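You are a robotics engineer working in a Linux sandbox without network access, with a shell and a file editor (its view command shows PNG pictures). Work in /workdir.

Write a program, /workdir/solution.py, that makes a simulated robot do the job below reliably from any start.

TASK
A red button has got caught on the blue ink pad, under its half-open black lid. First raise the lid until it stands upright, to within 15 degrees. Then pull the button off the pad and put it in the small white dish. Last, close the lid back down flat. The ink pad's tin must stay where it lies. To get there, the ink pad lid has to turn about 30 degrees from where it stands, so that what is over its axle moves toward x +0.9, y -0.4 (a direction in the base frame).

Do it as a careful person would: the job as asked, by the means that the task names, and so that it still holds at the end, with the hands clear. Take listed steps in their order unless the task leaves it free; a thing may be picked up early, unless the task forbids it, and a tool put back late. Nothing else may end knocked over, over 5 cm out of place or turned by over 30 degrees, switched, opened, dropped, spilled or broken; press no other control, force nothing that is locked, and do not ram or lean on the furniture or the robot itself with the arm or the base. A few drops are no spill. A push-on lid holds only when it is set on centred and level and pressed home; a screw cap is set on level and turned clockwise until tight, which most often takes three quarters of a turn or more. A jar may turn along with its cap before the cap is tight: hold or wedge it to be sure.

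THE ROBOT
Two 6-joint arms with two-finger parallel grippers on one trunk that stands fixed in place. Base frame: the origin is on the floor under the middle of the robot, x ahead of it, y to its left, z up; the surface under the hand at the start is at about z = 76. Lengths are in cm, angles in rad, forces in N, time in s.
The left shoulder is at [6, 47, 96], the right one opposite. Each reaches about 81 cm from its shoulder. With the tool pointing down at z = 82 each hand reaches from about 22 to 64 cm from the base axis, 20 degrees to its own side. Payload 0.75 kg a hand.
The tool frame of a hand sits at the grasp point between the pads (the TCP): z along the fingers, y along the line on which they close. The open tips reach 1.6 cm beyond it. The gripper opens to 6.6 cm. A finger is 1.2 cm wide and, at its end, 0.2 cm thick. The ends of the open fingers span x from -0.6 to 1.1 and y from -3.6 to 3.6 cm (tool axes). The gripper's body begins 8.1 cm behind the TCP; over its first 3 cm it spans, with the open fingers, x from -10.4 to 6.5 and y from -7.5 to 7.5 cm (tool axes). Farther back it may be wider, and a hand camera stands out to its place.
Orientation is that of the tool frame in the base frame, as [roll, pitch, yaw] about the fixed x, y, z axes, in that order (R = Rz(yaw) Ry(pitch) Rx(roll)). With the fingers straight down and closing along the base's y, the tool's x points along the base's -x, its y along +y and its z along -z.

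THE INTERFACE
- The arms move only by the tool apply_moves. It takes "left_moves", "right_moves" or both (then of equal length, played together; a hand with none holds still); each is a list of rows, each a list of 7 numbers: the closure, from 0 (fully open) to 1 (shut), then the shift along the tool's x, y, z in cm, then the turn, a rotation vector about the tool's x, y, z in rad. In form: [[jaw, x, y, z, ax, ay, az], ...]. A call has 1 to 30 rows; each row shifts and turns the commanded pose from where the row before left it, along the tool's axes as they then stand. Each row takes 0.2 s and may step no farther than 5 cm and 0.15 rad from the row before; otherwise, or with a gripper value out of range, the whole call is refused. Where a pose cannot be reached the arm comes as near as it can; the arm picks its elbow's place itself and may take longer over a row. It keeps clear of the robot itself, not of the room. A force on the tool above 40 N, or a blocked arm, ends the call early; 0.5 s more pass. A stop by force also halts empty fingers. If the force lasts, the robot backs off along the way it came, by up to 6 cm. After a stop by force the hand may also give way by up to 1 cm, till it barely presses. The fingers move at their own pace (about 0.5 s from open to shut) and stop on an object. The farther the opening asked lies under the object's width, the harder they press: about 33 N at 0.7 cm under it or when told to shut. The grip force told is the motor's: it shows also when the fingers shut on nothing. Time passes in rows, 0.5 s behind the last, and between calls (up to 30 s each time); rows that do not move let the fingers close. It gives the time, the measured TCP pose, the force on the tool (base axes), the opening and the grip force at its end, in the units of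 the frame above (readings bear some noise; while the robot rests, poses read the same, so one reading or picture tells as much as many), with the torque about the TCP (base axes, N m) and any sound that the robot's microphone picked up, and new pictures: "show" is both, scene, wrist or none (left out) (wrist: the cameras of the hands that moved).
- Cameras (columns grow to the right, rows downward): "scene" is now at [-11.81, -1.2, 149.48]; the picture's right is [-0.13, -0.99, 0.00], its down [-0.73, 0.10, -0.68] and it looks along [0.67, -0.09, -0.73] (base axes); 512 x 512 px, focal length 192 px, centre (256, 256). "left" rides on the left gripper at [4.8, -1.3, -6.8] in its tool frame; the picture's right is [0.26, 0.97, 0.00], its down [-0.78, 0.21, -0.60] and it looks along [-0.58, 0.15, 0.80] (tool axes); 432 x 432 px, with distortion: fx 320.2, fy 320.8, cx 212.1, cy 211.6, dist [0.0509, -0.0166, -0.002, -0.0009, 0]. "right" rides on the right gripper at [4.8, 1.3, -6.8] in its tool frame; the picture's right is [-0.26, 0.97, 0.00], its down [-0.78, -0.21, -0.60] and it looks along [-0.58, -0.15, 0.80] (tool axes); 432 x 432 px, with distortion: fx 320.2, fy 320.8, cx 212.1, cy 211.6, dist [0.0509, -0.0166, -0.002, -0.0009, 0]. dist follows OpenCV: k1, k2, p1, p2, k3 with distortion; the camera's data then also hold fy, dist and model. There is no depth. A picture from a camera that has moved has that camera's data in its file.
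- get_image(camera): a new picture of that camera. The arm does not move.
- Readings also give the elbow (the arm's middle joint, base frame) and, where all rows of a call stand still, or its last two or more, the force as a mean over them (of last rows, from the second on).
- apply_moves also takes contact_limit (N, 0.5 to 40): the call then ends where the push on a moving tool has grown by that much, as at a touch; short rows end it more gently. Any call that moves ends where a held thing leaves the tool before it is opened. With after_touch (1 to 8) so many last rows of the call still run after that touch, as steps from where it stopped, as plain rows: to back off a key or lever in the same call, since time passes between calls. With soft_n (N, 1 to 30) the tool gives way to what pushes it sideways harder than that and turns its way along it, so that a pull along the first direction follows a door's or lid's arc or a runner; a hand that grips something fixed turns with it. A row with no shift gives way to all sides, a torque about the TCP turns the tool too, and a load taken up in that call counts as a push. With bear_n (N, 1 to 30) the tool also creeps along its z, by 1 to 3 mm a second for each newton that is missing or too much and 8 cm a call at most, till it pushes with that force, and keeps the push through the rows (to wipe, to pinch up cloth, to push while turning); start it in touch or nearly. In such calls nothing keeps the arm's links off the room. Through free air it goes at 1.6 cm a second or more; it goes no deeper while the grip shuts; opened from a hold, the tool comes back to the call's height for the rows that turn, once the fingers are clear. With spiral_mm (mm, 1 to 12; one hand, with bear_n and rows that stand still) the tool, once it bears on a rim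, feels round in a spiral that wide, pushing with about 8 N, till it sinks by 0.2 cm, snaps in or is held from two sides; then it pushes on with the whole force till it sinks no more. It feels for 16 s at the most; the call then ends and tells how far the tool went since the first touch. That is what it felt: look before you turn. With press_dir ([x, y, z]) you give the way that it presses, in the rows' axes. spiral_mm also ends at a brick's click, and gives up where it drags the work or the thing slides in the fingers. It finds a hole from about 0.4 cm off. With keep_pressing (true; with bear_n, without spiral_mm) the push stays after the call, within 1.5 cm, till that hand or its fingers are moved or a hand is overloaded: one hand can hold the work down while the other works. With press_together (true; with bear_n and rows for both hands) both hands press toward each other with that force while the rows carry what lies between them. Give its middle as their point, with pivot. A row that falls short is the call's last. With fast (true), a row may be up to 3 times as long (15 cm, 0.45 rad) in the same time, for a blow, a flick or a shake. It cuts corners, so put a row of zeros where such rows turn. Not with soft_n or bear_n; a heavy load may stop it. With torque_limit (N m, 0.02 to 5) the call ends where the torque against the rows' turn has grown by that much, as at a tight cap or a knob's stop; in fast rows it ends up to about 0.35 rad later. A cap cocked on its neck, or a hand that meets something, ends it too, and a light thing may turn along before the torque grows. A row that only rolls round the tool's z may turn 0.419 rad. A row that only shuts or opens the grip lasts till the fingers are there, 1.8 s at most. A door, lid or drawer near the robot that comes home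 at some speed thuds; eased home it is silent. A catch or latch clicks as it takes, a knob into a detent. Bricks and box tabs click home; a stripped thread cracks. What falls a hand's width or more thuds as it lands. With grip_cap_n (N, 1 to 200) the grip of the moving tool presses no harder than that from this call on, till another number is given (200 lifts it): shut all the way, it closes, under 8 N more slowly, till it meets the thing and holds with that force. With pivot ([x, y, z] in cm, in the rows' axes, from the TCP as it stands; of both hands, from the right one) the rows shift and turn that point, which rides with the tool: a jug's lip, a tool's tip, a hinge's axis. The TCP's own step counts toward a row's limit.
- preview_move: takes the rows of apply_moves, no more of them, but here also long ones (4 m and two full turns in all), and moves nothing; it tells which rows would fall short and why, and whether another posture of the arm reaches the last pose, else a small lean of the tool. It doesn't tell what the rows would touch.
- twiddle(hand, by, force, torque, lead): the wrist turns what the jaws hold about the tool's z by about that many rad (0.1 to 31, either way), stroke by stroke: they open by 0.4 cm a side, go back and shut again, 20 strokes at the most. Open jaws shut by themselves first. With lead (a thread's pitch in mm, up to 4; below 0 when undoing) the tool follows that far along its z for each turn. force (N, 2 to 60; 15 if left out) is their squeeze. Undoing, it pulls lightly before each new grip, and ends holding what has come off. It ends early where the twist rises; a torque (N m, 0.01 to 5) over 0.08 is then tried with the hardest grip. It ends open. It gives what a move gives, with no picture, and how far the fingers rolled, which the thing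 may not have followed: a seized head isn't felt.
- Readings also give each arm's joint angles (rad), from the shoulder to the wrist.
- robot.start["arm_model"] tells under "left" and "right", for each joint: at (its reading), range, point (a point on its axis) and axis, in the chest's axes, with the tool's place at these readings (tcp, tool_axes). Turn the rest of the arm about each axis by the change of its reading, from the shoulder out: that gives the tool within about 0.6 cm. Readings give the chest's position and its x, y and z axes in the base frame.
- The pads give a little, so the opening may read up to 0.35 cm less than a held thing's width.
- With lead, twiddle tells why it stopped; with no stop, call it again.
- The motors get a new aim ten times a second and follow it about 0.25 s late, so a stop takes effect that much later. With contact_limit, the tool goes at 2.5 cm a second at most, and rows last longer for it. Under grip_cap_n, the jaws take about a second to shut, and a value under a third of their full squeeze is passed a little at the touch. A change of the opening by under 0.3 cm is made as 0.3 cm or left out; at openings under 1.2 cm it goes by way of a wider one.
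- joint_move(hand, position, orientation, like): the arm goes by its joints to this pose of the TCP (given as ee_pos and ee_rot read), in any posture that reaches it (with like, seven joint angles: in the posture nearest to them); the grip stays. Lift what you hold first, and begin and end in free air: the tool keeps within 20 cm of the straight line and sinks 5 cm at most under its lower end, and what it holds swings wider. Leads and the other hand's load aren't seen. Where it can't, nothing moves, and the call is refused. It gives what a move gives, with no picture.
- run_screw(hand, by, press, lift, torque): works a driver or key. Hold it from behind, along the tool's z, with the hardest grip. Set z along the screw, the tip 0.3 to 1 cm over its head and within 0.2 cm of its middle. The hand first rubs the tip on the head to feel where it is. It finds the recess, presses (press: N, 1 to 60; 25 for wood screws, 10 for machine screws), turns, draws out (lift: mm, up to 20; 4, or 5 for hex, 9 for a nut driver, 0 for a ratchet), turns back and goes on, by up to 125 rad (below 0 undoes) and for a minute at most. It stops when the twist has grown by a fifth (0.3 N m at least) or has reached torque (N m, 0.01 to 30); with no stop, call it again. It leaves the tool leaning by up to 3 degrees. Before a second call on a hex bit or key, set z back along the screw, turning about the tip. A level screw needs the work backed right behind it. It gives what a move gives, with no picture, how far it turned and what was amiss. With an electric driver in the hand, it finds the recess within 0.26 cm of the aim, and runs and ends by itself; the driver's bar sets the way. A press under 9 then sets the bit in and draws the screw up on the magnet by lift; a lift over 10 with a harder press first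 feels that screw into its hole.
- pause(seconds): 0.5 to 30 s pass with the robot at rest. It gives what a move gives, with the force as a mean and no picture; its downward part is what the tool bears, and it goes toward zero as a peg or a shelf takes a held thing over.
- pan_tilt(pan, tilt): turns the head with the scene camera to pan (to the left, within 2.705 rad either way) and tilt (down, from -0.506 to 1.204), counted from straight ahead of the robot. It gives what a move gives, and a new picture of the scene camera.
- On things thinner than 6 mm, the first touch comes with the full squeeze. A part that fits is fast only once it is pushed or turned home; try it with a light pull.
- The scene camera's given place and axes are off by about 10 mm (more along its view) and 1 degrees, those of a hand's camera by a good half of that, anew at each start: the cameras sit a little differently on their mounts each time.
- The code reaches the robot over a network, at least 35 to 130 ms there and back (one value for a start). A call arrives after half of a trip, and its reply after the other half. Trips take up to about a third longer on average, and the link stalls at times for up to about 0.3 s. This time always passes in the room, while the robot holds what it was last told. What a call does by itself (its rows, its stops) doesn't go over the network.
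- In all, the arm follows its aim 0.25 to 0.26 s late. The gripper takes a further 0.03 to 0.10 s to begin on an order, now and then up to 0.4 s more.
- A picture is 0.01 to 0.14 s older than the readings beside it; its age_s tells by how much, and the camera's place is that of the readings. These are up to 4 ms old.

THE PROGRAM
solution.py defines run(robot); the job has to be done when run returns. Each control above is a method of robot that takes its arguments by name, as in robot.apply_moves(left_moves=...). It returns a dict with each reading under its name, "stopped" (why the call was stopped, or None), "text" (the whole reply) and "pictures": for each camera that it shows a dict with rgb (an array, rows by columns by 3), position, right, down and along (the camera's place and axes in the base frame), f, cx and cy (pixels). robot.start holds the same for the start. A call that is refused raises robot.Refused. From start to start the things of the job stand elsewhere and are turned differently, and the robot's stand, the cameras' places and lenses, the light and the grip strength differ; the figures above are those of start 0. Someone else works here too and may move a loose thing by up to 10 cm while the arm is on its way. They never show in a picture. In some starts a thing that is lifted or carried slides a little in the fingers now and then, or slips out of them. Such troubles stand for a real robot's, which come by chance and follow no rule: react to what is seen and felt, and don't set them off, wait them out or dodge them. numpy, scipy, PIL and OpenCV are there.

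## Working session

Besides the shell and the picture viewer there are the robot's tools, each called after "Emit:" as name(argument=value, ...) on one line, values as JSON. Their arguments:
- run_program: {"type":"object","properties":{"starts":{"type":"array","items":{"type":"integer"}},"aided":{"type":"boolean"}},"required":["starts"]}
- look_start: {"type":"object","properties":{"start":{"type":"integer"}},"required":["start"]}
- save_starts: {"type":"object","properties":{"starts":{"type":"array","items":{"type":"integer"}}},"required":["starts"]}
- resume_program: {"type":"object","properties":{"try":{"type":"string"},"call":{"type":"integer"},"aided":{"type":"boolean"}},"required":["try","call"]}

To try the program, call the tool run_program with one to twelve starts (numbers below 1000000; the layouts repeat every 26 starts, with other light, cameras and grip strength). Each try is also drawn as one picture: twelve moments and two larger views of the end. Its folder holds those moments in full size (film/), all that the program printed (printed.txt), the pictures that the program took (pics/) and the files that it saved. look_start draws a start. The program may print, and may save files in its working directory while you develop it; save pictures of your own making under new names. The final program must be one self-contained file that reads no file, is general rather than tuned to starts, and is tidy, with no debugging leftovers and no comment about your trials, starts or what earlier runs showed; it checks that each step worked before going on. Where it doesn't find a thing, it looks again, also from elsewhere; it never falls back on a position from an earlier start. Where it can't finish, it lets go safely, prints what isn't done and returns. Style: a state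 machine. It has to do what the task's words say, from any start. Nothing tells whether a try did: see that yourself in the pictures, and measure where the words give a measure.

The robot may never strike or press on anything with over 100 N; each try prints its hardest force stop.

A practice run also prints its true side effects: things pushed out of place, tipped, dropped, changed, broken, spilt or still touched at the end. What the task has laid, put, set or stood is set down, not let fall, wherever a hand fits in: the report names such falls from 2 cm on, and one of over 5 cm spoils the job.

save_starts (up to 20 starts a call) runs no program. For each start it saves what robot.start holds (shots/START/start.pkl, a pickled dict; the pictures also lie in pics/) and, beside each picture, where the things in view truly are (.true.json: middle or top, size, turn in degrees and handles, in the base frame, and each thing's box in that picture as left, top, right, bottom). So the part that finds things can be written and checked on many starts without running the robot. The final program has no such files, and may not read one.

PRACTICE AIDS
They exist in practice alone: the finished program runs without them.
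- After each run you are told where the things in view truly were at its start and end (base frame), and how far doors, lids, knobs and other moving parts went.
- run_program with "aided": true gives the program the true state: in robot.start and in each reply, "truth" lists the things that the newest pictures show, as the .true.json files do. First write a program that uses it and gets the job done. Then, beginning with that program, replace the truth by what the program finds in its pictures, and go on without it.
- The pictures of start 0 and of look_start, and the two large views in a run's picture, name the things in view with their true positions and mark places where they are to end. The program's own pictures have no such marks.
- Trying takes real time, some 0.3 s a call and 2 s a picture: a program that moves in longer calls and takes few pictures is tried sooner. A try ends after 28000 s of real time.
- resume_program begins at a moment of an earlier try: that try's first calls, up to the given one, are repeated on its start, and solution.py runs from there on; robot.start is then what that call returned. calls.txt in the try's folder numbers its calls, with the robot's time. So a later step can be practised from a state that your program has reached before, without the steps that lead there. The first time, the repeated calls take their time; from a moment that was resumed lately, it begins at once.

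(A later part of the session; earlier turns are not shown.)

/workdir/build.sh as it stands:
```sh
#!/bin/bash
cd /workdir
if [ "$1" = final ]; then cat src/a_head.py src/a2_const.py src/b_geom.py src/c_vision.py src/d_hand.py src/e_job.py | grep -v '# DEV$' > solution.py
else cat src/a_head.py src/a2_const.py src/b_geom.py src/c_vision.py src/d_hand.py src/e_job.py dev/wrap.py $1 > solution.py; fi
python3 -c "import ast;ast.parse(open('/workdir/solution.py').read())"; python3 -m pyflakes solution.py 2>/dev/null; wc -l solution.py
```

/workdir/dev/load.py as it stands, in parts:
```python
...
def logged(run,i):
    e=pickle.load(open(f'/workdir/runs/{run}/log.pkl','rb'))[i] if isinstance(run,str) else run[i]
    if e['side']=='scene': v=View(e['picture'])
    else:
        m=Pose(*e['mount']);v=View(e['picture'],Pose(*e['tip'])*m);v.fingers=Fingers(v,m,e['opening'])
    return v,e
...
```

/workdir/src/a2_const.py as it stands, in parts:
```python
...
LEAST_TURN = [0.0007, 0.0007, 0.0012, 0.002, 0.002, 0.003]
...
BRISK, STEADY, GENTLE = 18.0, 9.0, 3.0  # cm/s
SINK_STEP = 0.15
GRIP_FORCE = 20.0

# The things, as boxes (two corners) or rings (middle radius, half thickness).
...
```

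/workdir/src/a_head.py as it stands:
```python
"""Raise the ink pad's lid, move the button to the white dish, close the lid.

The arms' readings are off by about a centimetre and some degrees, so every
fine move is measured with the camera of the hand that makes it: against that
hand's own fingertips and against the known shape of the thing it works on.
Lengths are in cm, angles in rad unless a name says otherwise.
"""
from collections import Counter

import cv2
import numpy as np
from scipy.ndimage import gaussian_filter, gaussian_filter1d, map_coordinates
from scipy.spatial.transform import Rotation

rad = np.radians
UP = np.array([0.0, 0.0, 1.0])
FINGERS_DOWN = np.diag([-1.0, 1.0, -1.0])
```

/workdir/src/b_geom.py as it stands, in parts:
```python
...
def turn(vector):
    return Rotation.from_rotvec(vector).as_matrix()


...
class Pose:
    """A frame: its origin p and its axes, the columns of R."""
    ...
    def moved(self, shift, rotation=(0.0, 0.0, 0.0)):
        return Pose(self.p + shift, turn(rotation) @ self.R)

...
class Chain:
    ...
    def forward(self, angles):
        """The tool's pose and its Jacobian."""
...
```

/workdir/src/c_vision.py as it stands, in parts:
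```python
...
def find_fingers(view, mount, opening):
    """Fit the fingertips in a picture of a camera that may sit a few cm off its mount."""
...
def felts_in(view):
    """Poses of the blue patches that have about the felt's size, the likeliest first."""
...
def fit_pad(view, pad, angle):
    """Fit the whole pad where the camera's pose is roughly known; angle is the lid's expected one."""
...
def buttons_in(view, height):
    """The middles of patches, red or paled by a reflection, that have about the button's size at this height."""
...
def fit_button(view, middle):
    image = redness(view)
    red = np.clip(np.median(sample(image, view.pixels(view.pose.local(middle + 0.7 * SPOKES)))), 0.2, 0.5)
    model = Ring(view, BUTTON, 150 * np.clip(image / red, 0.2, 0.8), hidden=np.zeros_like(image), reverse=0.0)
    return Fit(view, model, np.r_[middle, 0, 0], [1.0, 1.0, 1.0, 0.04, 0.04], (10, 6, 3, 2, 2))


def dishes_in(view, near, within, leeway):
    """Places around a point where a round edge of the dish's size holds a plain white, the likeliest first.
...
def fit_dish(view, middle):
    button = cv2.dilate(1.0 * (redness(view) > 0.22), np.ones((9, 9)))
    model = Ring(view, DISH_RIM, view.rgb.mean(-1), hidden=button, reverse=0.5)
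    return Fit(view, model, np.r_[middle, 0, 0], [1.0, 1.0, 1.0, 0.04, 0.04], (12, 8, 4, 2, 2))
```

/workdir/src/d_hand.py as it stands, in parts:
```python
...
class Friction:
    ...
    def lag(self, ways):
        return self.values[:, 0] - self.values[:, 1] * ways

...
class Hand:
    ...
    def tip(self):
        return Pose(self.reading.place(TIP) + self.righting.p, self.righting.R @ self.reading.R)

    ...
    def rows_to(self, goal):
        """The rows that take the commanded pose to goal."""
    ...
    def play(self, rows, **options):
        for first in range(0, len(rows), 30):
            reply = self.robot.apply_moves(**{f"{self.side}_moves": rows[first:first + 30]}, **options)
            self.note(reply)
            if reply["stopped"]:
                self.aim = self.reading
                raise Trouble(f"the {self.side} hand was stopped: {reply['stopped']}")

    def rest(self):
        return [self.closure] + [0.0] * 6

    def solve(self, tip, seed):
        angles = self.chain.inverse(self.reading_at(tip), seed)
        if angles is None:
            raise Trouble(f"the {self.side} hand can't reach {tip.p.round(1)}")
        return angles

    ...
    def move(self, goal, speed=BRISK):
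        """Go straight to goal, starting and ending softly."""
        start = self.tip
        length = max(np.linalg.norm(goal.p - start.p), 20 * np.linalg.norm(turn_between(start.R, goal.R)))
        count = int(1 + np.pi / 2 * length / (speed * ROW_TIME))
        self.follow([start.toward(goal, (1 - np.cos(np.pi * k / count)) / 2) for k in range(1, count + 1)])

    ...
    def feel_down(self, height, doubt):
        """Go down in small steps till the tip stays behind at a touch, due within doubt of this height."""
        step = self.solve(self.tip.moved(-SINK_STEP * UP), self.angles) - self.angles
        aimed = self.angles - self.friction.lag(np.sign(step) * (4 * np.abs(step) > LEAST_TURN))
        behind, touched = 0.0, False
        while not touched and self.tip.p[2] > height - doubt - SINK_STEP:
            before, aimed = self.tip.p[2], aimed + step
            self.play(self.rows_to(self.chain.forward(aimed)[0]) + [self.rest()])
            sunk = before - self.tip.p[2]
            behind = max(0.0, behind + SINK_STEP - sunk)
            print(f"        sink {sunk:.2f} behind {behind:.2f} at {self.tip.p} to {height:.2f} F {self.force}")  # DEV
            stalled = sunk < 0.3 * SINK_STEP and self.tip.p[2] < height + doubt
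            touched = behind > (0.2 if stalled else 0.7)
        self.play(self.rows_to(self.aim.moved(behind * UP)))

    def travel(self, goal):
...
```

View /workdir/runs/022_start233/film.png

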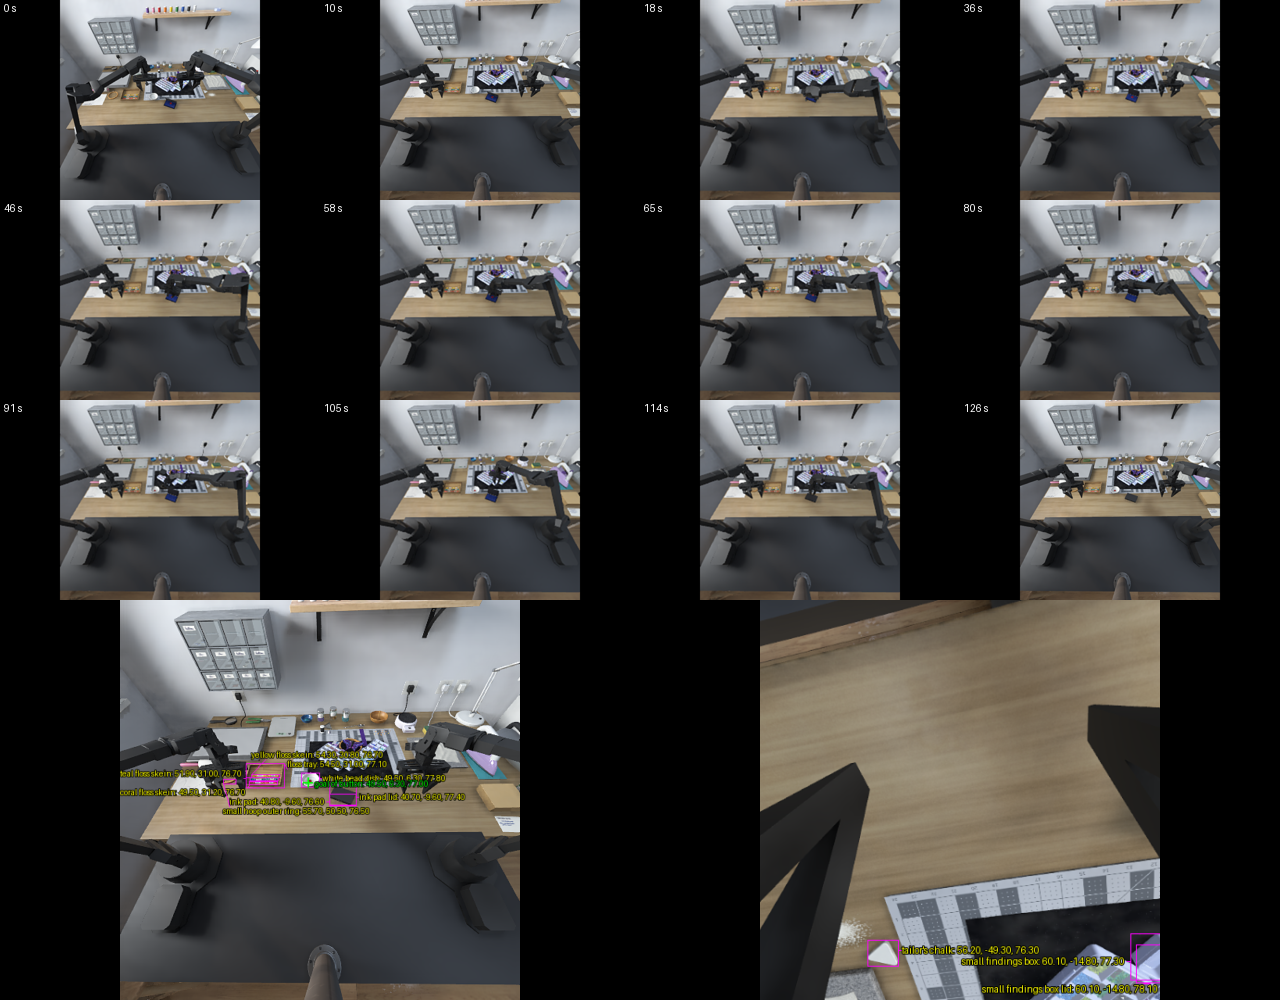

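```bash
cd /workdir && for s in 233 220 221; do echo "--- $s"; sed -n '/== grasp/,$p' runs/022_start$s/printed.txt | grep -E '^==|truth ink pad \[|truth button|sink|LOW|gripped|truth ink pad lid' | cut -c1-170; done
```

```text
--- 233
== grasp
        sink 0.21 behind 0.00 at [ 41.04 -10.49  77.51] to 77.31 F [2 2 6]
        sink 0.11 behind 0.04 at [ 41.05 -10.52  77.4 ] to 77.31 F [2 2 5]
        sink 0.01 behind 0.18 at [ 41.05 -10.51  77.39] to 77.31 F [-5 -4  8]
        sink 0.01 behind 0.32 at [ 41.07 -10.48  77.38] to 77.31 F [ 4  5 12]
   ## truth ink pad lid [44.6, -11.9, 80.5] None None 93.1
      LOW right lean 3.0 touch [ 41.03 -10.49  77.31] tip [ 41.07 -10.48  77.39] button in tip frame [ 0.16 -0.03 -0.09]
   ## truth ink pad lid [44.7, -11.7, 80.5] None None 93.1
   ## truth button [41.1, -10.4, 77.4] 4.0 0 None
   ## truth ink pad [40.6, -9.8, 76.6] -115.0 0 None
   ## truth ink pad lid [44.9, -11.5, 80.5] None None 93.2
   ## truth button [41.0, -10.6, 77.4] 3.0 1 None
   ## truth ink pad [40.8, -9.6, 76.6] -115.0 0 None
      gripped 2.07 [ 41.08 -10.51  77.39] [10 10  9]
   ## truth button [41.0, -10.8, 80.5] 2.0 1 None
== carry
   ## truth button [36.0, -8.1, 80.7] 2.0 1 None
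   ## truth button [48.2, 3.8, 81.3] 96.0 35 None
== set_down
   ## truth button [49.7, 6.4, 80.5] 96.0 35 None
   ## truth button [49.6, 6.5, 77.8] 96.0 35 None
   ## truth button [49.6, 6.7, 77.8] 96.0 35 None
        sink -0.02 behind 0.17 at [49.71  6.89 78.28] to 77.99 F [-13 -13   5]
        sink 0.01 behind 0.32 at [49.76  6.93 78.27] to 77.99 F [-16 -17   6]
   ## truth button [49.7, 6.8, 77.2] 91.0 0 None
== find_button
== close_lid
   ## truth ink pad lid [40.7, -9.6, 77.4] None None -0.0
== close_lid
== withdraw
--- 220
== grasp
        sink 0.17 behind 0.00 at [ 40.61 -12.76  77.79] to 77.43 F [3 4 5]
        sink 0.19 behind 0.00 at [ 40.58 -12.78  77.6 ] to 77.43 F [2 3 4]
   ## truth ink pad lid [44.7, -11.9, 80.5] None None 93.8
   ## truth ink pad [40.6, -10.0, 76.6] -115.0 0 None
        sink 0.03 behind 0.12 at [ 40.63 -12.75  77.57] to 77.43 F [2 3 7]
   ## truth button [40.6, -12.9, 77.4] -100.0 0 None
        sink 0.02 behind 0.25 at [ 40.64 -12.73  77.55] to 77.43 F [ 2  4 10]
   ## truth ink pad lid [44.7, -11.9, 80.5] None None 93.9
      LOW right lean 12.0 touch [ 40.59 -12.69  77.43] tip [ 40.64 -12.74  77.55] button in tip frame [0.44 0.05 0.01]
   ## truth ink pad lid [44.7, -12.1, 80.5] None None 93.9
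   ## truth button [40.5, -13.0, 77.4] -100.0 0 None
   ## truth ink pad [40.5, -10.1, 76.6] -115.0 0 None
   ## truth ink pad lid [44.5, -12.3, 80.5] None None 94.0
   ## truth button [40.5, -13.0, 77.4] -100.0 1 None
   ## truth ink pad [40.4, -10.3, 76.6] -115.0 0 None
      gripped 2.05 [ 40.59 -12.83  77.57] [-6 -6  5]
   ## truth button [40.5, -13.2, 80.4] -101.0 1 None
== carry
   ## truth button [34.5, -10.1, 80.5] -101.0 1 None
   ## truth button [48.1, 3.6, 80.8] -10.0 28 None
== set_down
   ## truth button [49.7, 6.1, 80.3] -10.0 28 None
   ## truth button [49.9, 6.1, 77.9] -10.0 28 None
   ## truth button [49.9, 6.2, 77.7] -9.0 28 None
        sink 0.17 behind 0.00 at [50.35  6.52 78.68] to 78.29 F [-17 -15   5]
        sink 0.01 behind 0.14 at [50.37  6.55 78.67] to 78.29 F [-18 -16   6]
        sink -0.00 behind 0.29 at [50.38  6.57 78.67] to 78.29 F [-12 -12   6]
   ## truth button [49.9, 6.3, 77.7] -9.0 28 None
        sink -0.01 behind 0.45 at [50.4   6.61 78.68] to 78.29 F [-4 -4  7]
   ## truth button [49.9, 6.3, 77.6] -9.0 26 None
        sink 0.04 behind 0.56 at [50.42  6.63 78.64] to 78.29 F [-13 -13   8]
   ## truth button [50.0, 6.3, 77.6] -9.0 24 None
        sink 0.06 behind 0.66 at [50.47  6.67 78.58] to 78.29 F [-8 -6  8]
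   ## truth button [50.0, 6.4, 77.5] -9.0 20 None
        sink 0.09 behind 0.72 at [50.5   6.66 78.49] to 78.29 F [-12 -12   9]
   ## truth button [50.0, 6.3, 77.5] -10.0 19 None
   ## truth button [50.0, 6.3, 77.2] -9.0 0 None
   ## truth button [50.0, 6.2, 77.2] -8.0 0 None
   ## truth button [50.0, 6.2, 77.2] -9.0 0 None
== find_button
== close_lid
   ## truth ink pad lid [40.4, -10.3, 77.4] None None -0.0
== close_lid
== withdraw
--- 221
== grasp
        sink 0.33 behind 0.00 at [42.75 -2.5  77.72] to 77.44 F [ 4 -7  4]
        sink 0.13 behind 0.02 at [42.72 -2.47 77.59] to 77.44 F [ 3 -5  6]
   ## truth ink pad lid [44.8, -6.9, 80.5] None None 94.5
        sink 0.02 behind 0.15 at [42.73 -2.48 77.57] to 77.44 F [-2  2  7]
   ## truth ink pad lid [44.8, -7.0, 80.5] None None 94.5
        sink 0.00 behind 0.30 at [42.74 -2.5  77.57] to 77.44 F [-2  3  8]
   ## truth ink pad lid [44.8, -7.0, 80.5] None None 94.6
      LOW left lean 18.0 touch [42.82 -2.62 77.44] tip [42.74 -2.49 77.56] button in tip frame [ 0.26 -0.07  0.11]
   ## truth ink pad lid [44.8, -6.9, 80.5] None None 94.6
   ## truth button [42.2, -2.8, 77.4] -139.0 0 None
   ## truth ink pad lid [44.9, -6.7, 80.5] None None 94.8
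   ## truth button [42.2, -2.8, 77.4] -139.0 1 None
   ## truth ink pad [40.7, -4.8, 76.6] -115.0 0 None
      gripped 2.04 [42.69 -2.6  77.55] [ 5 -9  5]
   ## truth button [42.0, -2.7, 79.9] -138.0 3 None
== carry
   ## truth button [48.2, 14.6, 82.1] -163.0 2 None
== set_down
   ## truth button [49.2, 11.6, 80.8] -163.0 2 None
   ## truth button [49.2, 11.6, 77.7] -163.0 2 None
   ## truth button [49.1, 11.7, 77.5] -163.0 2 None
        sink 0.25 behind 0.00 at [49.36 11.6  77.43] to 77.20 F [ 5 -3  5]
   ## truth button [49.1, 11.7, 77.3] -163.0 2 None
        sink 0.18 behind 0.00 at [49.32 11.64 77.25] to 77.20 F [ 2 -1  5]
        sink 0.01 behind 0.14 at [49.35 11.61 77.24] to 77.20 F [0 1 7]
   ## truth button [49.1, 11.6, 77.2] -163.0 2 None
        sink 0.01 behind 0.28 at [49.38 11.58 77.23] to 77.20 F [ 0 -1  8]
   ## truth button [49.2, 11.7, 77.2] -162.0 0 None
   ## truth button [49.2, 11.7, 77.2] -163.0 0 None
== find_button
== close_lid
   ## truth ink pad lid [40.6, -4.8, 77.4] None None -0.0
== close_lid
== withdraw
```

```bash
cd /workdir && python3 - <<'E'
p='src/d_hand.py'; s=open(p).read()
old1='''        """Go down in small steps till the tip stays behind at a touch, due within doubt of this height."""
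        step = self.solve(self.tip.moved(-SINK_STEP * UP), self.angles) - self.angles
        aimed = self.angles - self.friction.lag(np.sign(step) * (4 * np.abs(step) > LEAST_TURN))
        behind, touched = 0.0, False
'''
new1='''        """Go down in small steps till the tip stays behind at a touch, due within doubt of this height.

        Then take the push off, but by less than it takes to move the joints, so that the fingers drag nothing.
        """
        step = self.solve(self.tip.moved(-SINK_STEP * UP), self.angles) - self.angles
        ways = np.sign(step) * (4 * np.abs(step) > LEAST_TURN)
        aimed, behind, touched = self.angles - self.friction.lag(ways), 0.0, False
'''
old2='''        self.play(self.rows_to(self.aim.moved(behind * UP)))
'''
new2='''        self.play(self.rows_to(self.chain.forward(self.angles - self.friction.lag(-0.15 * ways))[0]) + [self.rest()])
        print(f"        eased at {self.tip.p} F {self.force}")  # DEV
'''
assert old1 in s and old2 in s
open(p,'w').write(s.replace(old1,new1).replace(old2,new2))
E
./build.sh
```

```text
1280 solution.py
```

Emit:
run_program(starts=[233,220,221,210], aided=true)

```text
start 233: the program ran to its end; ended at 122 s after 66 calls; force stops 0; side effects: none; picture: runs/023_start233/film.png
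truly, at the start (base frame, cm): ink pad lid middle [42.6, -11.0, 80.3], turned to 59.7 degrees (shut 0.0, open 180.0); button middle [41.0, -10.6, 77.4], turned 4.0 degrees; bead dish top [49.5, 6.3, 77.0], turned -90.0 degrees; white bead dish middle [49.5, 6.3, 77.8], turned -90.0 degrees; ink pad middle [40.5, -10.0, 76.6], turned -115.0 degrees; coral floss skein middle [49.5, 31.2, 76.7], turned -92.0 degrees; teal floss skein middle [51.9, 31.0, 76.7], turned -89.0 degrees; yellow floss skein middle [54.3, 30.8, 76.7], turned -90.0 degrees; floss tray middle [54.5, 31.0, 77.1], turned -90.0 degrees; small findings box lid middle [60.1, -14.8, 78.1], turned 137.0 degrees; small findings box middle [60.1, -14.8, 77.3], turned 137.0 degrees; seed bead organiser lid middle [67.8, -6.0, 78.6], turned to -0.0 degrees (shut 0.0, open 180.0)
truly, at the end (base frame, cm): ink pad lid middle [40.5, -10.1, 77.4], turned to -0.0 degrees (shut 0.0, open 180.0); bead dish top [49.5, 6.3, 77.0], turned -90.0 degrees; coral floss skein middle [49.5, 31.2, 76.7], turned -92.0 degrees; ink pad middle [40.5, -10.1, 76.6], turned -115.0 degrees; teal floss skein middle [51.9, 31.0, 76.7], turned -89.0 degrees; yellow floss skein middle [54.3, 30.8, 76.7], turned -90.0 degrees; floss tray middle [54.5, 31.0, 77.1], turned -90.0 degrees; white bead dish middle [49.5, 6.3, 77.8], turned -90.0 degrees; tailor's chalk middle [56.2, -49.3, 76.3], turned -55.0 degrees; small hoop inner ring middle [55.0, 50.5, 76.5], turned -90.0 degrees; small hoop outer ring middle [55.7, 50.5, 76.5], turned -90.0 degrees; small findings box lid middle [60.1, -14.8, 78.1], turned 137.0 degrees; small findings box middle [60.1, -14.8, 77.3], turned 137.0 degrees
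truly, parts that move: ink pad lid turns from 0 (shut) to 180 (open) degrees: 59.7 at the start, -0 to 92.7 on the way, -0 at the end; seed bead organiser lid turns from 0 (shut) to 180 (open) degrees: -0 at the start, -0 to -0 on the way, -0 at the end; cut bead organiser lid turns from 0 (shut) to 180 (open) degrees: -0 at the start, -0 to -0 on the way, -0 at the end

start 220: the program ran to its end; ended at 124 s after 72 calls; force stops 0; side effects: none; picture: runs/023_start220/film.png
truly, at the start (base frame, cm): ink pad lid middle [42.6, -11.0, 80.3], turned to 59.7 degrees (shut 0.0, open 180.0); button middle [40.5, -12.9, 77.4], turned -100.0 degrees; bead dish top [49.5, 6.3, 77.0], turned -90.0 degrees; ink pad middle [40.5, -10.0, 76.6], turned -115.0 degrees; white bead dish middle [49.5, 6.3, 77.8], turned -90.0 degrees; tailor's chalk middle [56.2, -49.4, 76.3], turned -55.0 degrees; cut bead organiser lid middle [69.7, -27.3, 78.6], turned to -0.0 degrees (shut 0.0, open 180.0); cut bead organiser middle [69.8, -27.2, 77.5], turned 137.0 degrees; black felt sheet middle [67.4, -14.8, 76.4], turned -90.0 degrees; grid mat middle [70.8, -15.0, 76.1], turned -90.0 degrees; coral floss skein middle [49.5, 31.2, 76.7], turned -92.0 degrees; teal floss skein middle [51.9, 31.0, 76.7], turned -89.0 degrees
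truly, at the end (base frame, cm): ink pad lid middle [40.5, -10.0, 77.4], turned to -0.0 degrees (shut 0.0, open 180.0); bead dish top [49.5, 6.3, 77.0], turned -90.0 degrees; coral floss skein middle [49.5, 31.2, 76.7], turned -92.0 degrees; teal floss skein middle [51.9, 31.0, 76.7], turned -89.0 degrees; yellow floss skein middle [54.3, 30.8, 76.7], turned -90.0 degrees; floss tray middle [54.5, 31.0, 77.1], turned -90.0 degrees; white bead dish middle [49.5, 6.3, 77.8], turned -90.0 degrees; small hoop inner ring middle [55.0, 50.5, 76.5], turned -90.0 degrees; small hoop outer ring middle [55.7, 50.5, 76.5], turned -90.0 degrees; tailor's chalk middle [56.2, -49.4, 76.3], turned -55.0 degrees; small findings box lid middle [60.1, -14.9, 78.1], turned 137.0 degrees; small findings box middle [60.1, -14.9, 77.3], turned 137.0 degrees
truly, parts that move: ink pad lid turns from 0 (shut) to 180 (open) degrees: 59.7 at the start, -0 to 91.9 on the way, -0 at the end; cut bead organiser lid turns from 0 (shut) to 180 (open) degrees: -0 at the start, -0 to -0 on the way, -0 at the end; seed bead organiser lid turns from 0 (shut) to 180 (open) degrees: -0 at the start, -0 to -0 on the way, -0 at the end

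start 221: the program ran to its end; ended at 143 s after 88 calls; force stops 0; side effects: none; picture: runs/023_start221/film.png
truly, at the start (base frame, cm): ink pad lid middle [42.6, -6.0, 80.3], turned to 59.7 degrees (shut 0.0, open 180.0); button middle [42.1, -2.9, 77.4], turned -139.0 degrees; bead dish top [49.5, 11.3, 77.0], turned -90.0 degrees; white bead dish middle [49.5, 11.3, 77.8], turned -90.0 degrees; ink pad middle [40.5, -5.0, 76.6], turned -115.0 degrees; coral floss skein middle [49.5, 36.2, 76.7], turned -92.0 degrees; teal floss skein middle [51.9, 36.0, 76.7], turned -89.0 degrees; yellow floss skein middle [54.3, 35.8, 76.7], turned -90.0 degrees; floss tray middle [54.5, 36.0, 77.1], turned -90.0 degrees; small findings box lid middle [60.1, -9.8, 78.1], turned 137.0 degrees
truly, at the end (base frame, cm): ink pad lid middle [40.6, -5.1, 77.4], turned to -0.0 degrees (shut 0.0, open 180.0); button middle [49.0, 11.8, 77.2], turned -149.0 degrees; bead dish top [49.5, 11.3, 77.0], turned -90.0 degrees; coral floss skein middle [49.5, 36.2, 76.7], turned -92.0 degrees; teal floss skein middle [51.9, 36.0, 76.7], turned -89.0 degrees; yellow floss skein middle [54.3, 35.8, 76.7], turned -90.0 degrees; floss tray middle [54.5, 36.0, 77.1], turned -90.0 degrees; ink pad middle [40.6, -5.1, 76.6], turned -115.0 degrees; white bead dish middle [49.5, 11.3, 77.8], turned -90.0 degrees; tailor's chalk middle [56.2, -44.3, 76.3], turned -55.0 degrees; small findings box lid middle [60.1, -9.8, 78.1], turned 137.0 degrees; small findings box middle [60.1, -9.8, 77.3], turned 137.0 degrees
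truly, parts that move: ink pad lid turns from 0 (shut) to 180 (open) degrees: 59.7 at the start, -0 to 95 on the way, -0 at the end; seed bead organiser lid turns from 0 (shut) to 180 (open) degrees: -0 at the start, -0 to -0 on the way, -0 at the end; cut bead organiser lid turns from 0 (shut) to 180 (open) degrees: -0 at the start, -0 to -0 on the way, -0 at the end

start 210: the program ran to its end; ended at 122 s after 67 calls; force stops 0; side effects: none; picture: runs/023_start210/film.png
truly, at the start (base frame, cm): ink pad lid middle [42.6, -6.0, 80.3], turned to 59.7 degrees (shut 0.0, open 180.0); button middle [40.8, -3.8, 77.4], turned 101.0 degrees; bead dish top [49.5, 11.3, 77.0], turned -90.0 degrees; ink pad middle [40.5, -5.0, 76.6], turned -115.0 degrees; white bead dish middle [49.5, 11.3, 77.8], turned -90.0 degrees
truly, at the end (base frame, cm): ink pad lid middle [40.6, -4.9, 77.4], turned to -0.0 degrees (shut 0.0, open 180.0); button middle [49.4, 11.4, 77.2], turned 76.0 degrees; bead dish top [49.5, 11.3, 77.0], turned -90.0 degrees; coral floss skein middle [49.5, 36.2, 76.7], turned -92.0 degrees; teal floss skein middle [51.9, 36.0, 76.7], turned -89.0 degrees; yellow floss skein middle [54.3, 35.8, 76.7], turned -90.0 degrees; floss tray middle [54.5, 36.0, 77.1], turned -90.0 degrees; ink pad middle [40.6, -5.0, 76.6], turned -115.0 degrees; white bead dish middle [49.5, 11.3, 77.8], turned -90.0 degrees; tailor's chalk middle [56.2, -44.4, 76.3], turned -55.0 degrees; small findings box lid middle [60.1, -9.9, 78.1], turned 137.0 degrees
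truly, parts that move: ink pad lid turns from 0 (shut) to 180 (open) degrees: 59.7 at the start, -0 to 93.5 on the way, -0 at the end; seed bead organiser lid turns from 0 (shut) to 180 (open) degrees: -0 at the start, -0 to -0 on the way, -0 at the end; cut bead organiser lid turns from 0 (shut) to 180 (open) degrees: -0 at the start, -0 to -0 on the way, -0 at the end
```

```bash
cd /workdir && python3 dev/sum.py 023; for s in 233 220 221 210; do echo "--- $s"; sed -n '/== grasp/,/== find_button/p' runs/023_start$s/printed.txt | grep -B3 -A7 eased | grep -E 'truth ink pad \[|truth button|sink|eased|gripped|dish' | cut -c1-170; done
```

```text
210: .. grasp carry carry set_down find_button .. | y-5 tin 0.0/0.1 lid 93.3/93.5/-0.0 dish 0.0 btn [-0.1  0.1 -0.6] pics 16
      l 21.0 dz 0.12 [ 0.18 -0.27  0.24] 2.06
220: .. grasp carry set_down find_button .. | y-10 tin 0.1/0.1 lid 91.8/91.9/-0.0 dish 0.0 btn [ 0.5  0.1 -0.6] pics 17
      r 12.0 dz 0.14 [0.29 0.05 0.07] 2.05
221: .. grasp recover find_button grasp carry set_down find_button .. | y-5 tin 0.0/0.1 lid 94.1/95.0/-0.0 dish 0.0 btn [-0.5  0.5 -0.6] pics 20
      l 18.0 dz 0.29 [0.4  0.   0.34] 2.04
      l 21.0 dz 0.21 [0.57 0.   0.12] 2.04
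     ! grasp: the left hand was stopped: stopped in row 5 (left hand): the held thing left the tool; the commanded pose is now the measur
233: .. grasp carry set_down find_button .. | y-10 tin 0.0/0.1 lid 92.5/92.7/-0.0 dish 0.0 btn [ 0.1  0.2 -0.6] pics 15
      r 6.0 dz 0.06 [ 0.28  0.28 -0.06] 2.07
--- 233
        sink 0.02 behind 0.15 at [ 41.02 -10.84  77.4 ] to 77.35 F [1 2 8]
        sink 0.01 behind 0.29 at [ 41.03 -10.83  77.39] to 77.35 F [ 1  0 11]
        eased at [ 41.03 -10.82  77.41] F [ 3  1 -1]
   ## truth button [41.0, -10.7, 77.4] 5.0 0 None
   ## truth ink pad [40.5, -10.1, 76.6] -115.0 0 None
   ## truth button [40.9, -10.8, 77.4] 3.0 0 None
   ## truth button [49.5, 6.4, 77.7] 97.0 34 None
        sink -0.00 behind 0.38 at [49.64  6.7  78.19] to 77.93 F [-4 -3  6]
   ## truth button [49.5, 6.4, 77.8] 97.0 34 None
        eased at [49.68  6.7  78.21] F [-3 -2 -2]
   ## truth button [49.6, 6.5, 77.2] 92.0 0 None
--- 220
        sink 0.03 behind 0.19 at [ 40.49 -12.69  77.54] to 77.43 F [4 5 8]
        sink 0.01 behind 0.33 at [ 40.52 -12.68  77.53] to 77.43 F [ 2  4 12]
   ## truth button [40.6, -12.9, 77.4] -100.0 0 None
        eased at [ 40.5  -12.7   77.57] F [-2 -2 -3]
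   ## truth button [40.5, -12.9, 77.4] -100.0 0 None
   ## truth button [40.6, -12.9, 77.4] -100.0 0 None
      gripped 2.05 [ 40.59 -12.68  77.6 ] [2 1 0]
   ## truth button [50.0, 6.4, 77.7] -26.0 28 None
        sink 0.01 behind 0.39 at [50.24  6.69 78.59] to 78.31 F [-4 -5  6]
   ## truth button [50.0, 6.4, 77.6] -26.0 26 None
        eased at [50.28  6.75 78.57] F [13 16 -2]
   ## truth button [50.0, 6.4, 77.2] -24.0 0 None
--- 221
   ## truth ink pad [40.6, -5.1, 76.6] -115.0 0 None
        sink 0.01 behind 0.21 at [42.74 -2.6  77.55] to 77.42 F [-2  4  6]
   ## truth button [42.2, -3.0, 77.4] -139.0 0 None
        eased at [42.76 -2.59 77.71] F [-12  18  -1]
   ## truth button [42.3, -2.5, 77.4] -125.0 0 None
   ## truth ink pad [40.6, -5.0, 76.6] -115.0 0 None
        sink 0.01 behind 0.31 at [43.08 -2.21 77.54] to 77.46 F [-5  8  8]
        eased at [43.2  -2.29 77.67] F [ 10 -15  -1]
   ## truth button [42.5, -2.4, 77.4] -126.0 1 None
      gripped 2.04 [43.21 -2.2  77.72] [ 5 -7  0]
   ## truth button [42.4, -2.3, 80.0] -126.0 1 None
        sink 0.00 behind 0.15 at [49.43 11.54 77.36] to 77.17 F [-11   9   5]
        sink 0.00 behind 0.30 at [49.45 11.53 77.36] to 77.17 F [-12   8   6]
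   ## truth button [49.1, 11.9, 77.2] -149.0 1 None
        eased at [49.43 11.59 77.35] F [-7  6 -2]
   ## truth button [49.0, 11.8, 77.2] -149.0 0 None
--- 210
   ## truth button [40.9, -3.9, 77.4] 102.0 0 None
   ## truth ink pad [40.6, -5.1, 76.6] -115.0 0 None
        sink 0.01 behind 0.25 at [40.7  -4.89 77.62] to 77.52 F [  7 -15  10]
        eased at [40.72 -4.88 77.64] F [  5 -10   0]
   ## truth button [40.9, -3.8, 77.4] 102.0 0 None
   ## truth ink pad [40.6, -5.0, 76.6] -115.0 0 None
   ## truth button [49.3, 11.5, 77.2] 76.0 1 None
        sink -0.00 behind 0.24 at [49.07 10.32 77.1 ] to 76.99 F [1 2 6]
   ## truth button [49.3, 11.4, 77.4] 76.0 2 None
        eased at [49.11 10.24 77.26] F [ 0  1 -3]
   ## truth button [49.4, 11.4, 77.2] 76.0 0 None
```

```bash
cd /workdir && sed -i 's/self.friction.lag(-0.15 \* ways)/self.friction.lag(0.4 * ways)/' src/d_hand.py && ./build.sh
```

```text
1280 solution.py
```

Emit:
run_program(starts=[233,220,221,210], aided=true)

```text
start 233: the program ran to its end; ended at 128 s after 69 calls; force stops 0; side effects: none; picture: runs/024_start233/film.png
truly, at the start (base frame, cm): ink pad lid middle [42.6, -11.0, 80.3], turned to 59.7 degrees (shut 0.0, open 180.0); button middle [41.0, -10.6, 77.4], turned 4.0 degrees; bead dish top [49.5, 6.3, 77.0], turned -90.0 degrees; white bead dish middle [49.5, 6.3, 77.8], turned -90.0 degrees; ink pad middle [40.5, -10.0, 76.6], turned -115.0 degrees; coral floss skein middle [49.5, 31.2, 76.7], turned -92.0 degrees; teal floss skein middle [51.9, 31.0, 76.7], turned -89.0 degrees; yellow floss skein middle [54.3, 30.8, 76.7], turned -90.0 degrees; floss tray middle [54.5, 31.0, 77.1], turned -90.0 degrees; small findings box lid middle [60.1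, -14.8, 78.1], turned 137.0 degrees; small findings box middle [60.1, -14.8, 77.3], turned 137.0 degrees; seed bead organiser lid middle [67.8, -6.0, 78.6], turned to -0.0 degrees (shut 0.0, open 180.0)
truly, at the end (base frame, cm): ink pad lid middle [40.7, -9.7, 77.4], turned to -0.0 degrees (shut 0.0, open 180.0); bead dish top [49.5, 6.3, 77.0], turned -90.0 degrees; coral floss skein middle [49.5, 31.2, 76.7], turned -92.0 degrees; ink pad middle [40.7, -9.7, 76.6], turned -115.0 degrees; teal floss skein middle [51.9, 31.0, 76.7], turned -89.0 degrees; yellow floss skein middle [54.3, 30.8, 76.7], turned -90.0 degrees; floss tray middle [54.5, 31.0, 77.1], turned -90.0 degrees; white bead dish middle [49.5, 6.3, 77.8], turned -90.0 degrees; tailor's chalk middle [56.2, -49.3, 76.3], turned -55.0 degrees; small hoop inner ring middle [55.0, 50.5, 76.5], turned -90.0 degrees; small hoop outer ring middle [55.7, 50.5, 76.5], turned -90.0 degrees; small findings box lid middle [60.1, -14.8, 78.1], turned 137.0 degrees; small findings box middle [60.1, -14.8, 77.3], turned 137.0 degrees
truly, parts that move: ink pad lid turns from 0 (shut) to 180 (open) degrees: 59.7 at the start, -0 to 93.7 on the way, -0 at the end; seed bead organiser lid turns from 0 (shut) to 180 (open) degrees: -0 at the start, -0 to -0 on the way, -0 at the end; cut bead organiser lid turns from 0 (shut) to 180 (open) degrees: -0 at the start, -0 to -0 on the way, -0 at the end

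start 220: the program ran to its end; ended at 129 s after 73 calls; force stops 0; side effects: none; picture: runs/024_start220/film.png
truly, at the start (base frame, cm): ink pad lid middle [42.6, -11.0, 80.3], turned to 59.7 degrees (shut 0.0, open 180.0); button middle [40.5, -12.9, 77.4], turned -100.0 degrees; bead dish top [49.5, 6.3, 77.0], turned -90.0 degrees; ink pad middle [40.5, -10.0, 76.6], turned -115.0 degrees; white bead dish middle [49.5, 6.3, 77.8], turned -90.0 degrees; tailor's chalk middle [56.2, -49.4, 76.3], turned -55.0 degrees; cut bead organiser lid middle [69.7, -27.3, 78.6], turned to -0.0 degrees (shut 0.0, open 180.0); cut bead organiser middle [69.8, -27.2, 77.5], turned 137.0 degrees; black felt sheet middle [67.4, -14.8, 76.4], turned -90.0 degrees; grid mat middle [70.8, -15.0, 76.1], turned -90.0 degrees; coral floss skein middle [49.5, 31.2, 76.7], turned -92.0 degrees; teal floss skein middle [51.9, 31.0, 76.7], turned -89.0 degrees
truly, at the end (base frame, cm): ink pad lid middle [40.5, -10.1, 77.4], turned to -0.0 degrees (shut 0.0, open 180.0); bead dish top [49.5, 6.3, 77.0], turned -90.0 degrees; coral floss skein middle [49.5, 31.2, 76.7], turned -92.0 degrees; teal floss skein middle [51.9, 31.0, 76.7], turned -89.0 degrees; yellow floss skein middle [54.3, 30.8, 76.7], turned -90.0 degrees; floss tray middle [54.5, 31.0, 77.1], turned -90.0 degrees; white bead dish middle [49.5, 6.3, 77.8], turned -90.0 degrees; small hoop inner ring middle [55.0, 50.5, 76.5], turned -90.0 degrees; small hoop outer ring middle [55.7, 50.5, 76.5], turned -90.0 degrees; tailor's chalk middle [56.2, -49.4, 76.3], turned -55.0 degrees; small findings box lid middle [60.1, -14.9, 78.1], turned 137.0 degrees; small findings box middle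 [60.1, -14.9, 77.3], turned 137.0 degrees
truly, parts that move: ink pad lid turns from 0 (shut) to 180 (open) degrees: 59.7 at the start, -0 to 92.4 on the way, -0 at the end; cut bead organiser lid turns from 0 (shut) to 180 (open) degrees: -0 at the start, -0 to -0 on the way, -0 at the end; seed bead organiser lid turns from 0 (shut) to 180 (open) degrees: -0 at the start, -0 to -0 on the way, -0 at the end

start 221: the program ran to its end; ended at 123 s after 69 calls; force stops 0; side effects: none; picture: runs/024_start221/film.png
truly, at the start (base frame, cm): ink pad lid middle [42.6, -6.0, 80.3], turned to 59.7 degrees (shut 0.0, open 180.0); button middle [42.1, -2.9, 77.4], turned -139.0 degrees; bead dish top [49.5, 11.3, 77.0], turned -90.0 degrees; white bead dish middle [49.5, 11.3, 77.8], turned -90.0 degrees; ink pad middle [40.5, -5.0, 76.6], turned -115.0 degrees; coral floss skein middle [49.5, 36.2, 76.7], turned -92.0 degrees; teal floss skein middle [51.9, 36.0, 76.7], turned -89.0 degrees; yellow floss skein middle [54.3, 35.8, 76.7], turned -90.0 degrees; floss tray middle [54.5, 36.0, 77.1], turned -90.0 degrees; small findings box lid middle [60.1, -9.8, 78.1], turned 137.0 degrees
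truly, at the end (base frame, cm): ink pad lid middle [40.6, -5.1, 77.4], turned to -0.0 degrees (shut 0.0, open 180.0); button middle [49.3, 11.5, 77.2], turned -163.0 degrees; bead dish top [49.5, 11.3, 77.0], turned -90.0 degrees; coral floss skein middle [49.5, 36.2, 76.7], turned -92.0 degrees; teal floss skein middle [51.9, 36.0, 76.7], turned -89.0 degrees; yellow floss skein middle [54.3, 35.8, 76.7], turned -90.0 degrees; floss tray middle [54.5, 36.0, 77.1], turned -90.0 degrees; white bead dish middle [49.5, 11.3, 77.8], turned -90.0 degrees; ink pad middle [40.6, -5.1, 76.6], turned -115.0 degrees; tailor's chalk middle [56.2, -44.3, 76.3], turned -55.0 degrees; small findings box lid middle [60.1, -9.8, 78.1], turned 137.0 degrees; small findings box middle [60.1, -9.8, 77.3], turned 137.0 degrees
truly, parts that move: ink pad lid turns from 0 (shut) to 180 (open) degrees: 59.7 at the start, -0 to 93.1 on the way, -0 at the end; seed bead organiser lid turns from 0 (shut) to 180 (open) degrees: -0 at the start, -0 to -0 on the way, -0 at the end; cut bead organiser lid turns from 0 (shut) to 180 (open) degrees: -0 at the start, -0 to -0 on the way, -0 at the end

start 210: the program ran to its end; ended at 124 s after 67 calls; force stops 0; side effects: none; picture: runs/024_start210/film.png
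truly, at the start (base frame, cm): ink pad lid middle [42.6, -6.0, 80.3], turned to 59.7 degrees (shut 0.0, open 180.0); button middle [40.8, -3.8, 77.4], turned 101.0 degrees; bead dish top [49.5, 11.3, 77.0], turned -90.0 degrees; ink pad middle [40.5, -5.0, 76.6], turned -115.0 degrees; white bead dish middle [49.5, 11.3, 77.8], turned -90.0 degrees
truly, at the end (base frame, cm): ink pad lid middle [40.6, -5.3, 77.4], turned to -0.0 degrees (shut 0.0, open 180.0); button middle [49.2, 11.8, 77.2], turned 77.0 degrees; bead dish top [49.7, 11.5, 77.0], turned -90.0 degrees; coral floss skein middle [49.5, 36.2, 76.7], turned -92.0 degrees; teal floss skein middle [51.9, 36.0, 76.7], turned -89.0 degrees; yellow floss skein middle [54.3, 35.8, 76.7], turned -90.0 degrees; floss tray middle [54.5, 36.0, 77.1], turned -90.0 degrees; ink pad middle [40.6, -5.3, 76.6], turned -115.0 degrees; white bead dish middle [49.7, 11.5, 77.8], turned -90.0 degrees; tailor's chalk middle [56.2, -44.4, 76.3], turned -55.0 degrees; small findings box lid middle [60.1, -9.9, 78.1], turned 137.0 degrees; small findings box middle [60.1, -9.9, 77.3], turned 137.0 degrees
truly, parts that move: ink pad lid turns from 0 (shut) to 180 (open) degrees: 59.7 at the start, -0 to 93.8 on the way, -0 at the end; seed bead organiser lid turns from 0 (shut) to 180 (open) degrees: -0 at the start, -0 to -0 on the way, -0 at the end; cut bead organiser lid turns from 0 (shut) to 180 (open) degrees: -0 at the start, -0 to -0 on the way, -0 at the end
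```

```bash
cd /workdir && python3 dev/sum.py 024; for s in 233 220 221 210; do echo "--- $s"; sed -n '/== grasp/,/== find_button/p' runs/024_start$s/printed.txt | grep -E 'sink|eased|gripped' | grep -B1 -E 'eased|gripped' | grep -v '^--' | cut -c1-170; done
```

```text
210: .. grasp carry carry set_down find_button .. | y-5 tin 0.0/0.3 lid 93.2/93.8/-0.0 dish 0.3 btn [-0.5  0.3 -0.6] pics 16
      l 21.0 dz 0.13 [ 0.34 -0.14  0.16] 2.06
220: .. grasp carry set_down find_button .. | y-10 tin 0.0/0.1 lid 91.7/92.4/-0.0 dish 0.0 btn [ 0.6  0.  -0.6] pics 17
      r 12.0 dz 0.15 [0.31 0.08 0.07] 2.05
221: .. grasp carry set_down find_button .. | y-5 tin 0.0/0.1 lid 92.9/93.1/-0.0 dish 0.0 btn [-0.2  0.2 -0.6] pics 15
      l 21.0 dz 0.16 [0.34 0.09 0.12] 2.08
233: .. grasp carry set_down find_button .. | y-10 tin 0.0/0.4 lid 93.5/93.7/-0.0 dish 0.0 btn [ 0.3  0.3 -0.6] pics 15
      r 6.0 dz 0.10 [ 0.22 -0.06 -0.07] 2.07
--- 233
        sink 0.01 behind 0.30 at [ 41.13 -10.49  77.43] to 77.34 F [-2 -1  9]
        eased at [ 41.13 -10.49  77.44] F [-3 -2  3]
      gripped 2.07 [ 41.17 -10.5   77.45] [2 3 3]
        sink 0.00 behind 0.29 at [49.99  6.69 78.07] to 77.93 F [-14 -15   7]
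        eased at [50.01  6.76 78.12] F [8 9 1]
--- 220
        sink 0.02 behind 0.26 at [ 40.55 -12.73  77.58] to 77.45 F [3 5 9]
        eased at [ 40.54 -12.75  77.6 ] F [-5 -5  2]
      gripped 2.05 [ 40.55 -12.78  77.6 ] [-3 -3  1]
        sink 0.03 behind 0.73 at [50.52  6.6  78.76] to 78.29 F [-5 -6  7]
        eased at [50.6   6.67 78.83] F [-4 -2  1]
--- 221
        sink 0.01 behind 0.20 at [42.83 -2.75 77.57] to 77.41 F [0 0 6]
        eased at [42.83 -2.75 77.57] F [ 5 -8  1]
      gripped 2.08 [42.83 -2.73 77.57] [ 6 -9  1]
        sink -0.00 behind 0.34 at [49.54 11.38 77.22] to 77.14 F [-3  2  8]
        eased at [49.54 11.35 77.22] F [-9  5  0]
--- 210
        sink 0.01 behind 0.28 at [40.79 -5.04 77.58] to 77.47 F [  6 -15  10]
        eased at [40.79 -5.02 77.6 ] F [ 10 -21   4]
      gripped 2.06 [40.9  -4.94 77.6 ] [ 10 -17   4]
        sink 0.01 behind 0.31 at [49.01 10.41 77.04] to 76.91 F [-11  10   7]
        eased at [49.02 10.41 77.05] F [ 7 -6 -1]
```

```bash
cd /workdir && python3 - <<'E'
p='src/d_hand.py'; s=open(p).read()
s=s.replace("        Then take the push off, but by less than it takes to move the joints, so that the fingers drag nothing.\n","        Then ease the push, so that the fingers rest there lightly and drag little when they move.\n")
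s=s.replace("""        self.play(self.rows_to(self.chain.forward(self.angles - self.friction.lag(0.4 * ways))[0]) + [self.rest()])
""","""        aimed = self.angles - self.friction.lag(RESTING_PUSH * ways)
        self.play(self.rows_to(self.chain.forward(aimed)[0]) + [self.rest()])
""")
open(p,'w').write(s)
p='src/a2_const.py'; s=open(p).read()
s=s.replace("SINK_STEP = 0.15\n","SINK_STEP = 0.15\nRESTING_PUSH = 0.4  # of the push that it takes to move the joints\n")
open(p,'w').write(s)
E
./build.sh final; awk 'length>120{print FILENAME": "FNR": "length}' solution.py; grep -n -i -E 'dev|debug|trial|truth|pickle|open\(' solution.py
python3 - <<'E'
import ast,re
src=open('/workdir/solution.py').read(); t=ast.parse(src)
names=set()
for n in ast.walk(t):
    if isinstance(n,(ast.FunctionDef,ast.ClassDef)): names.add(n.name)
    if isinstance(n,ast.Attribute) and isinstance(n.ctx,ast.Store): names.add(n.attr)
    if isinstance(n,ast.Name) and isinstance(n.ctx,ast.Store): names.add(n.id)
print([n for n in sorted(names) if len(re.findall(r'\b'+n+r'\b',src))<2])
E
cat dev/load.py | head -30; sed -n 1,25p dev/t18.py
```

```text
1233 solution.py
['__mul__']
import glob,pickle,json
for f in ('a_head','a2_const','b_geom','c_vision'): exec(compile(open(f'/workdir/src/{f}.py').read(),f,'exec'))
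np.set_printoptions(precision=2,suppress=True,linewidth=170)
def tip_of(r,side): return Pose(r[side+'_ee_pos'],Rotation.from_euler('xyz',r[side+'_ee_rot']).as_matrix())*Pose(TIP,np.eye(3))
def mount_of(r,side): return tip_of(r,side).inverse()*View(r['pictures'][side]).pose
def overlay(view,model,params,z=2,gamma=.7):
    im=cv2.resize((255*(view.rgb/255.)**gamma).astype(np.uint8),None,fx=z,fy=z,interpolation=cv2.INTER_CUBIC)
    ch,here,n,img=outline_in(view,model,params)
    for p,m in zip(here,n):
        cv2.line(im,tuple(np.int32(((p+.5)*z-.5)*16)),tuple(np.int32(((p+m*2+.5)*z-.5)*16)),(0,255,0),1,cv2.LINE_AA,4)
    return im
def sheet(ims,cols,out='/workdir/my/m.png'):
    ims=list(ims)
    while len(ims)%cols: ims.append(ims[0]*0)
    cv2.imwrite(out,np.vstack([np.hstack(ims[i:i+cols]) for i in range(0,len(ims),cols)])[:,:,::-1])
def logged(run,i):
    e=pickle.load(open(f'/workdir/runs/{run}/log.pkl','rb'))[i] if isinstance(run,str) else run[i]
    if e['side']=='scene': v=View(e['picture'])
    else:
        m=Pose(*e['mount']);v=View(e['picture'],Pose(*e['tip'])*m);v.fingers=Fingers(v,m,e['opening'])
    return v,e
def crop(im,c,n):
    im=np.pad(im,((n,n),(n,n),(0,0)));c=np.int32(c)+n//2;return im[c[1]:c[1]+n,c[0]:c[0]+n]
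exec(open('/workdir/dev/load.py').read())
import re,os,sys
from multiprocessing import Pool
S=[]
for d in sorted(glob.glob('/workdir/runs/01[1-9]*/log.pkl')):
    run=d.split('/')[-2]; t=open(os.path.dirname(d)+'/printed.txt').read()
    dish=np.array(eval(re.search(r'truth white bead dish (\[.*?\])',t)[1])) if 'truth white' in t else None
    last=None; seen=set()
    for ln in t.splitlines():
        m=re.match(r'\s+pic (\d+) call \d+ (\w+)',ln)
        if m: last=int(m[1]) if m[2]!='scene' else None
        if ('dish fit' in ln or ('pad fit' in ln and len(sys.argv)>1)) and last is not None and last not in seen: seen.add(last); S.append((run,last,dish,'dish fit' in ln))
def one(a):
    run,i,dish,real=a; v,e=logged(run,i)
    near=e['dish'] if real else np.r_[e['tip'][0][:2]+[5,0],79.1]
    out=[]
    for s,sc in dishes_in(v,near,12,.6):
        if sc>.12: f=fit_dish(v,s); out.append((sc,f.support,f.count,apart(f.params[:3],dish),f.merit(),f.params[2]))
    return run,i,real,out
with Pool(2) as p: R=p.map(one,S)
good=[];bad=[]
for run,i,real,out in R:
    g=[o for o in out if o[3]<2.2]; b=[o for o in out if o[3]>=2.2]
    if g and real: good.append((run,i,*max(g,key=lambda o:o[4])))
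    elif real: print('none',run,i)
```

```bash
cd /workdir && cat > dev/fuzz.py <<'E'
exec(open('/workdir/dev/load.py').read())
import warnings, traceback
warnings.simplefilter('error')
rng=np.random.default_rng(0); bad=0; n=0; top=0
L=pickle.load(open('/workdir/runs/024_start233/log.pkl','rb'))
for i in range(len(L)):
  for mode in ('real','black','white'):
    if mode!='real' and i not in (2,4): continue
    v,e=logged(L,i)
    if mode!='real': v.rgb[:]=0 if mode=='black' else 255
    for k in range(2):
        p=np.r_[rng.uniform(10,70),rng.uniform(-50,50),76.]
        try:
            n+=1
            if e['side']!='scene':
                f=fit_pad(v,Pose(p,turn(UP*rng.uniform(-1,1))),rng.uniform(0,2))
                fit_button(v,p); fit_dish(v,p+3*UP)
                if k==0: v2,_=logged(L,i); v2.rgb=v.rgb; v2.fingers=None; find_fingers(v2,Pose(*e['mount']),6.6)
            felts_in(v); buttons_in(v,77.); dishes_in(v,p,8,0.6)
        except Exception: bad+=1; print(i,mode,traceback.format_exc()[-400:])
print(n,bad)
E
timeout 550 python3 dev/fuzz.py | tail -30
```

```text
38 0Exception ignored in: <_io.FileIO name='/workdir/runs/024_start233/log.pkl' mode='rb' closefd=True>
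Traceback (most recent call last):
  File "/workdir/dev/fuzz.py", line 5, in <module>
    L=pickle.load(open('/workdir/runs/024_start233/log.pkl','rb'))
ResourceWarning: unclosed file <_io.BufferedReader name='/workdir/runs/024_start233/log.pkl'>
```

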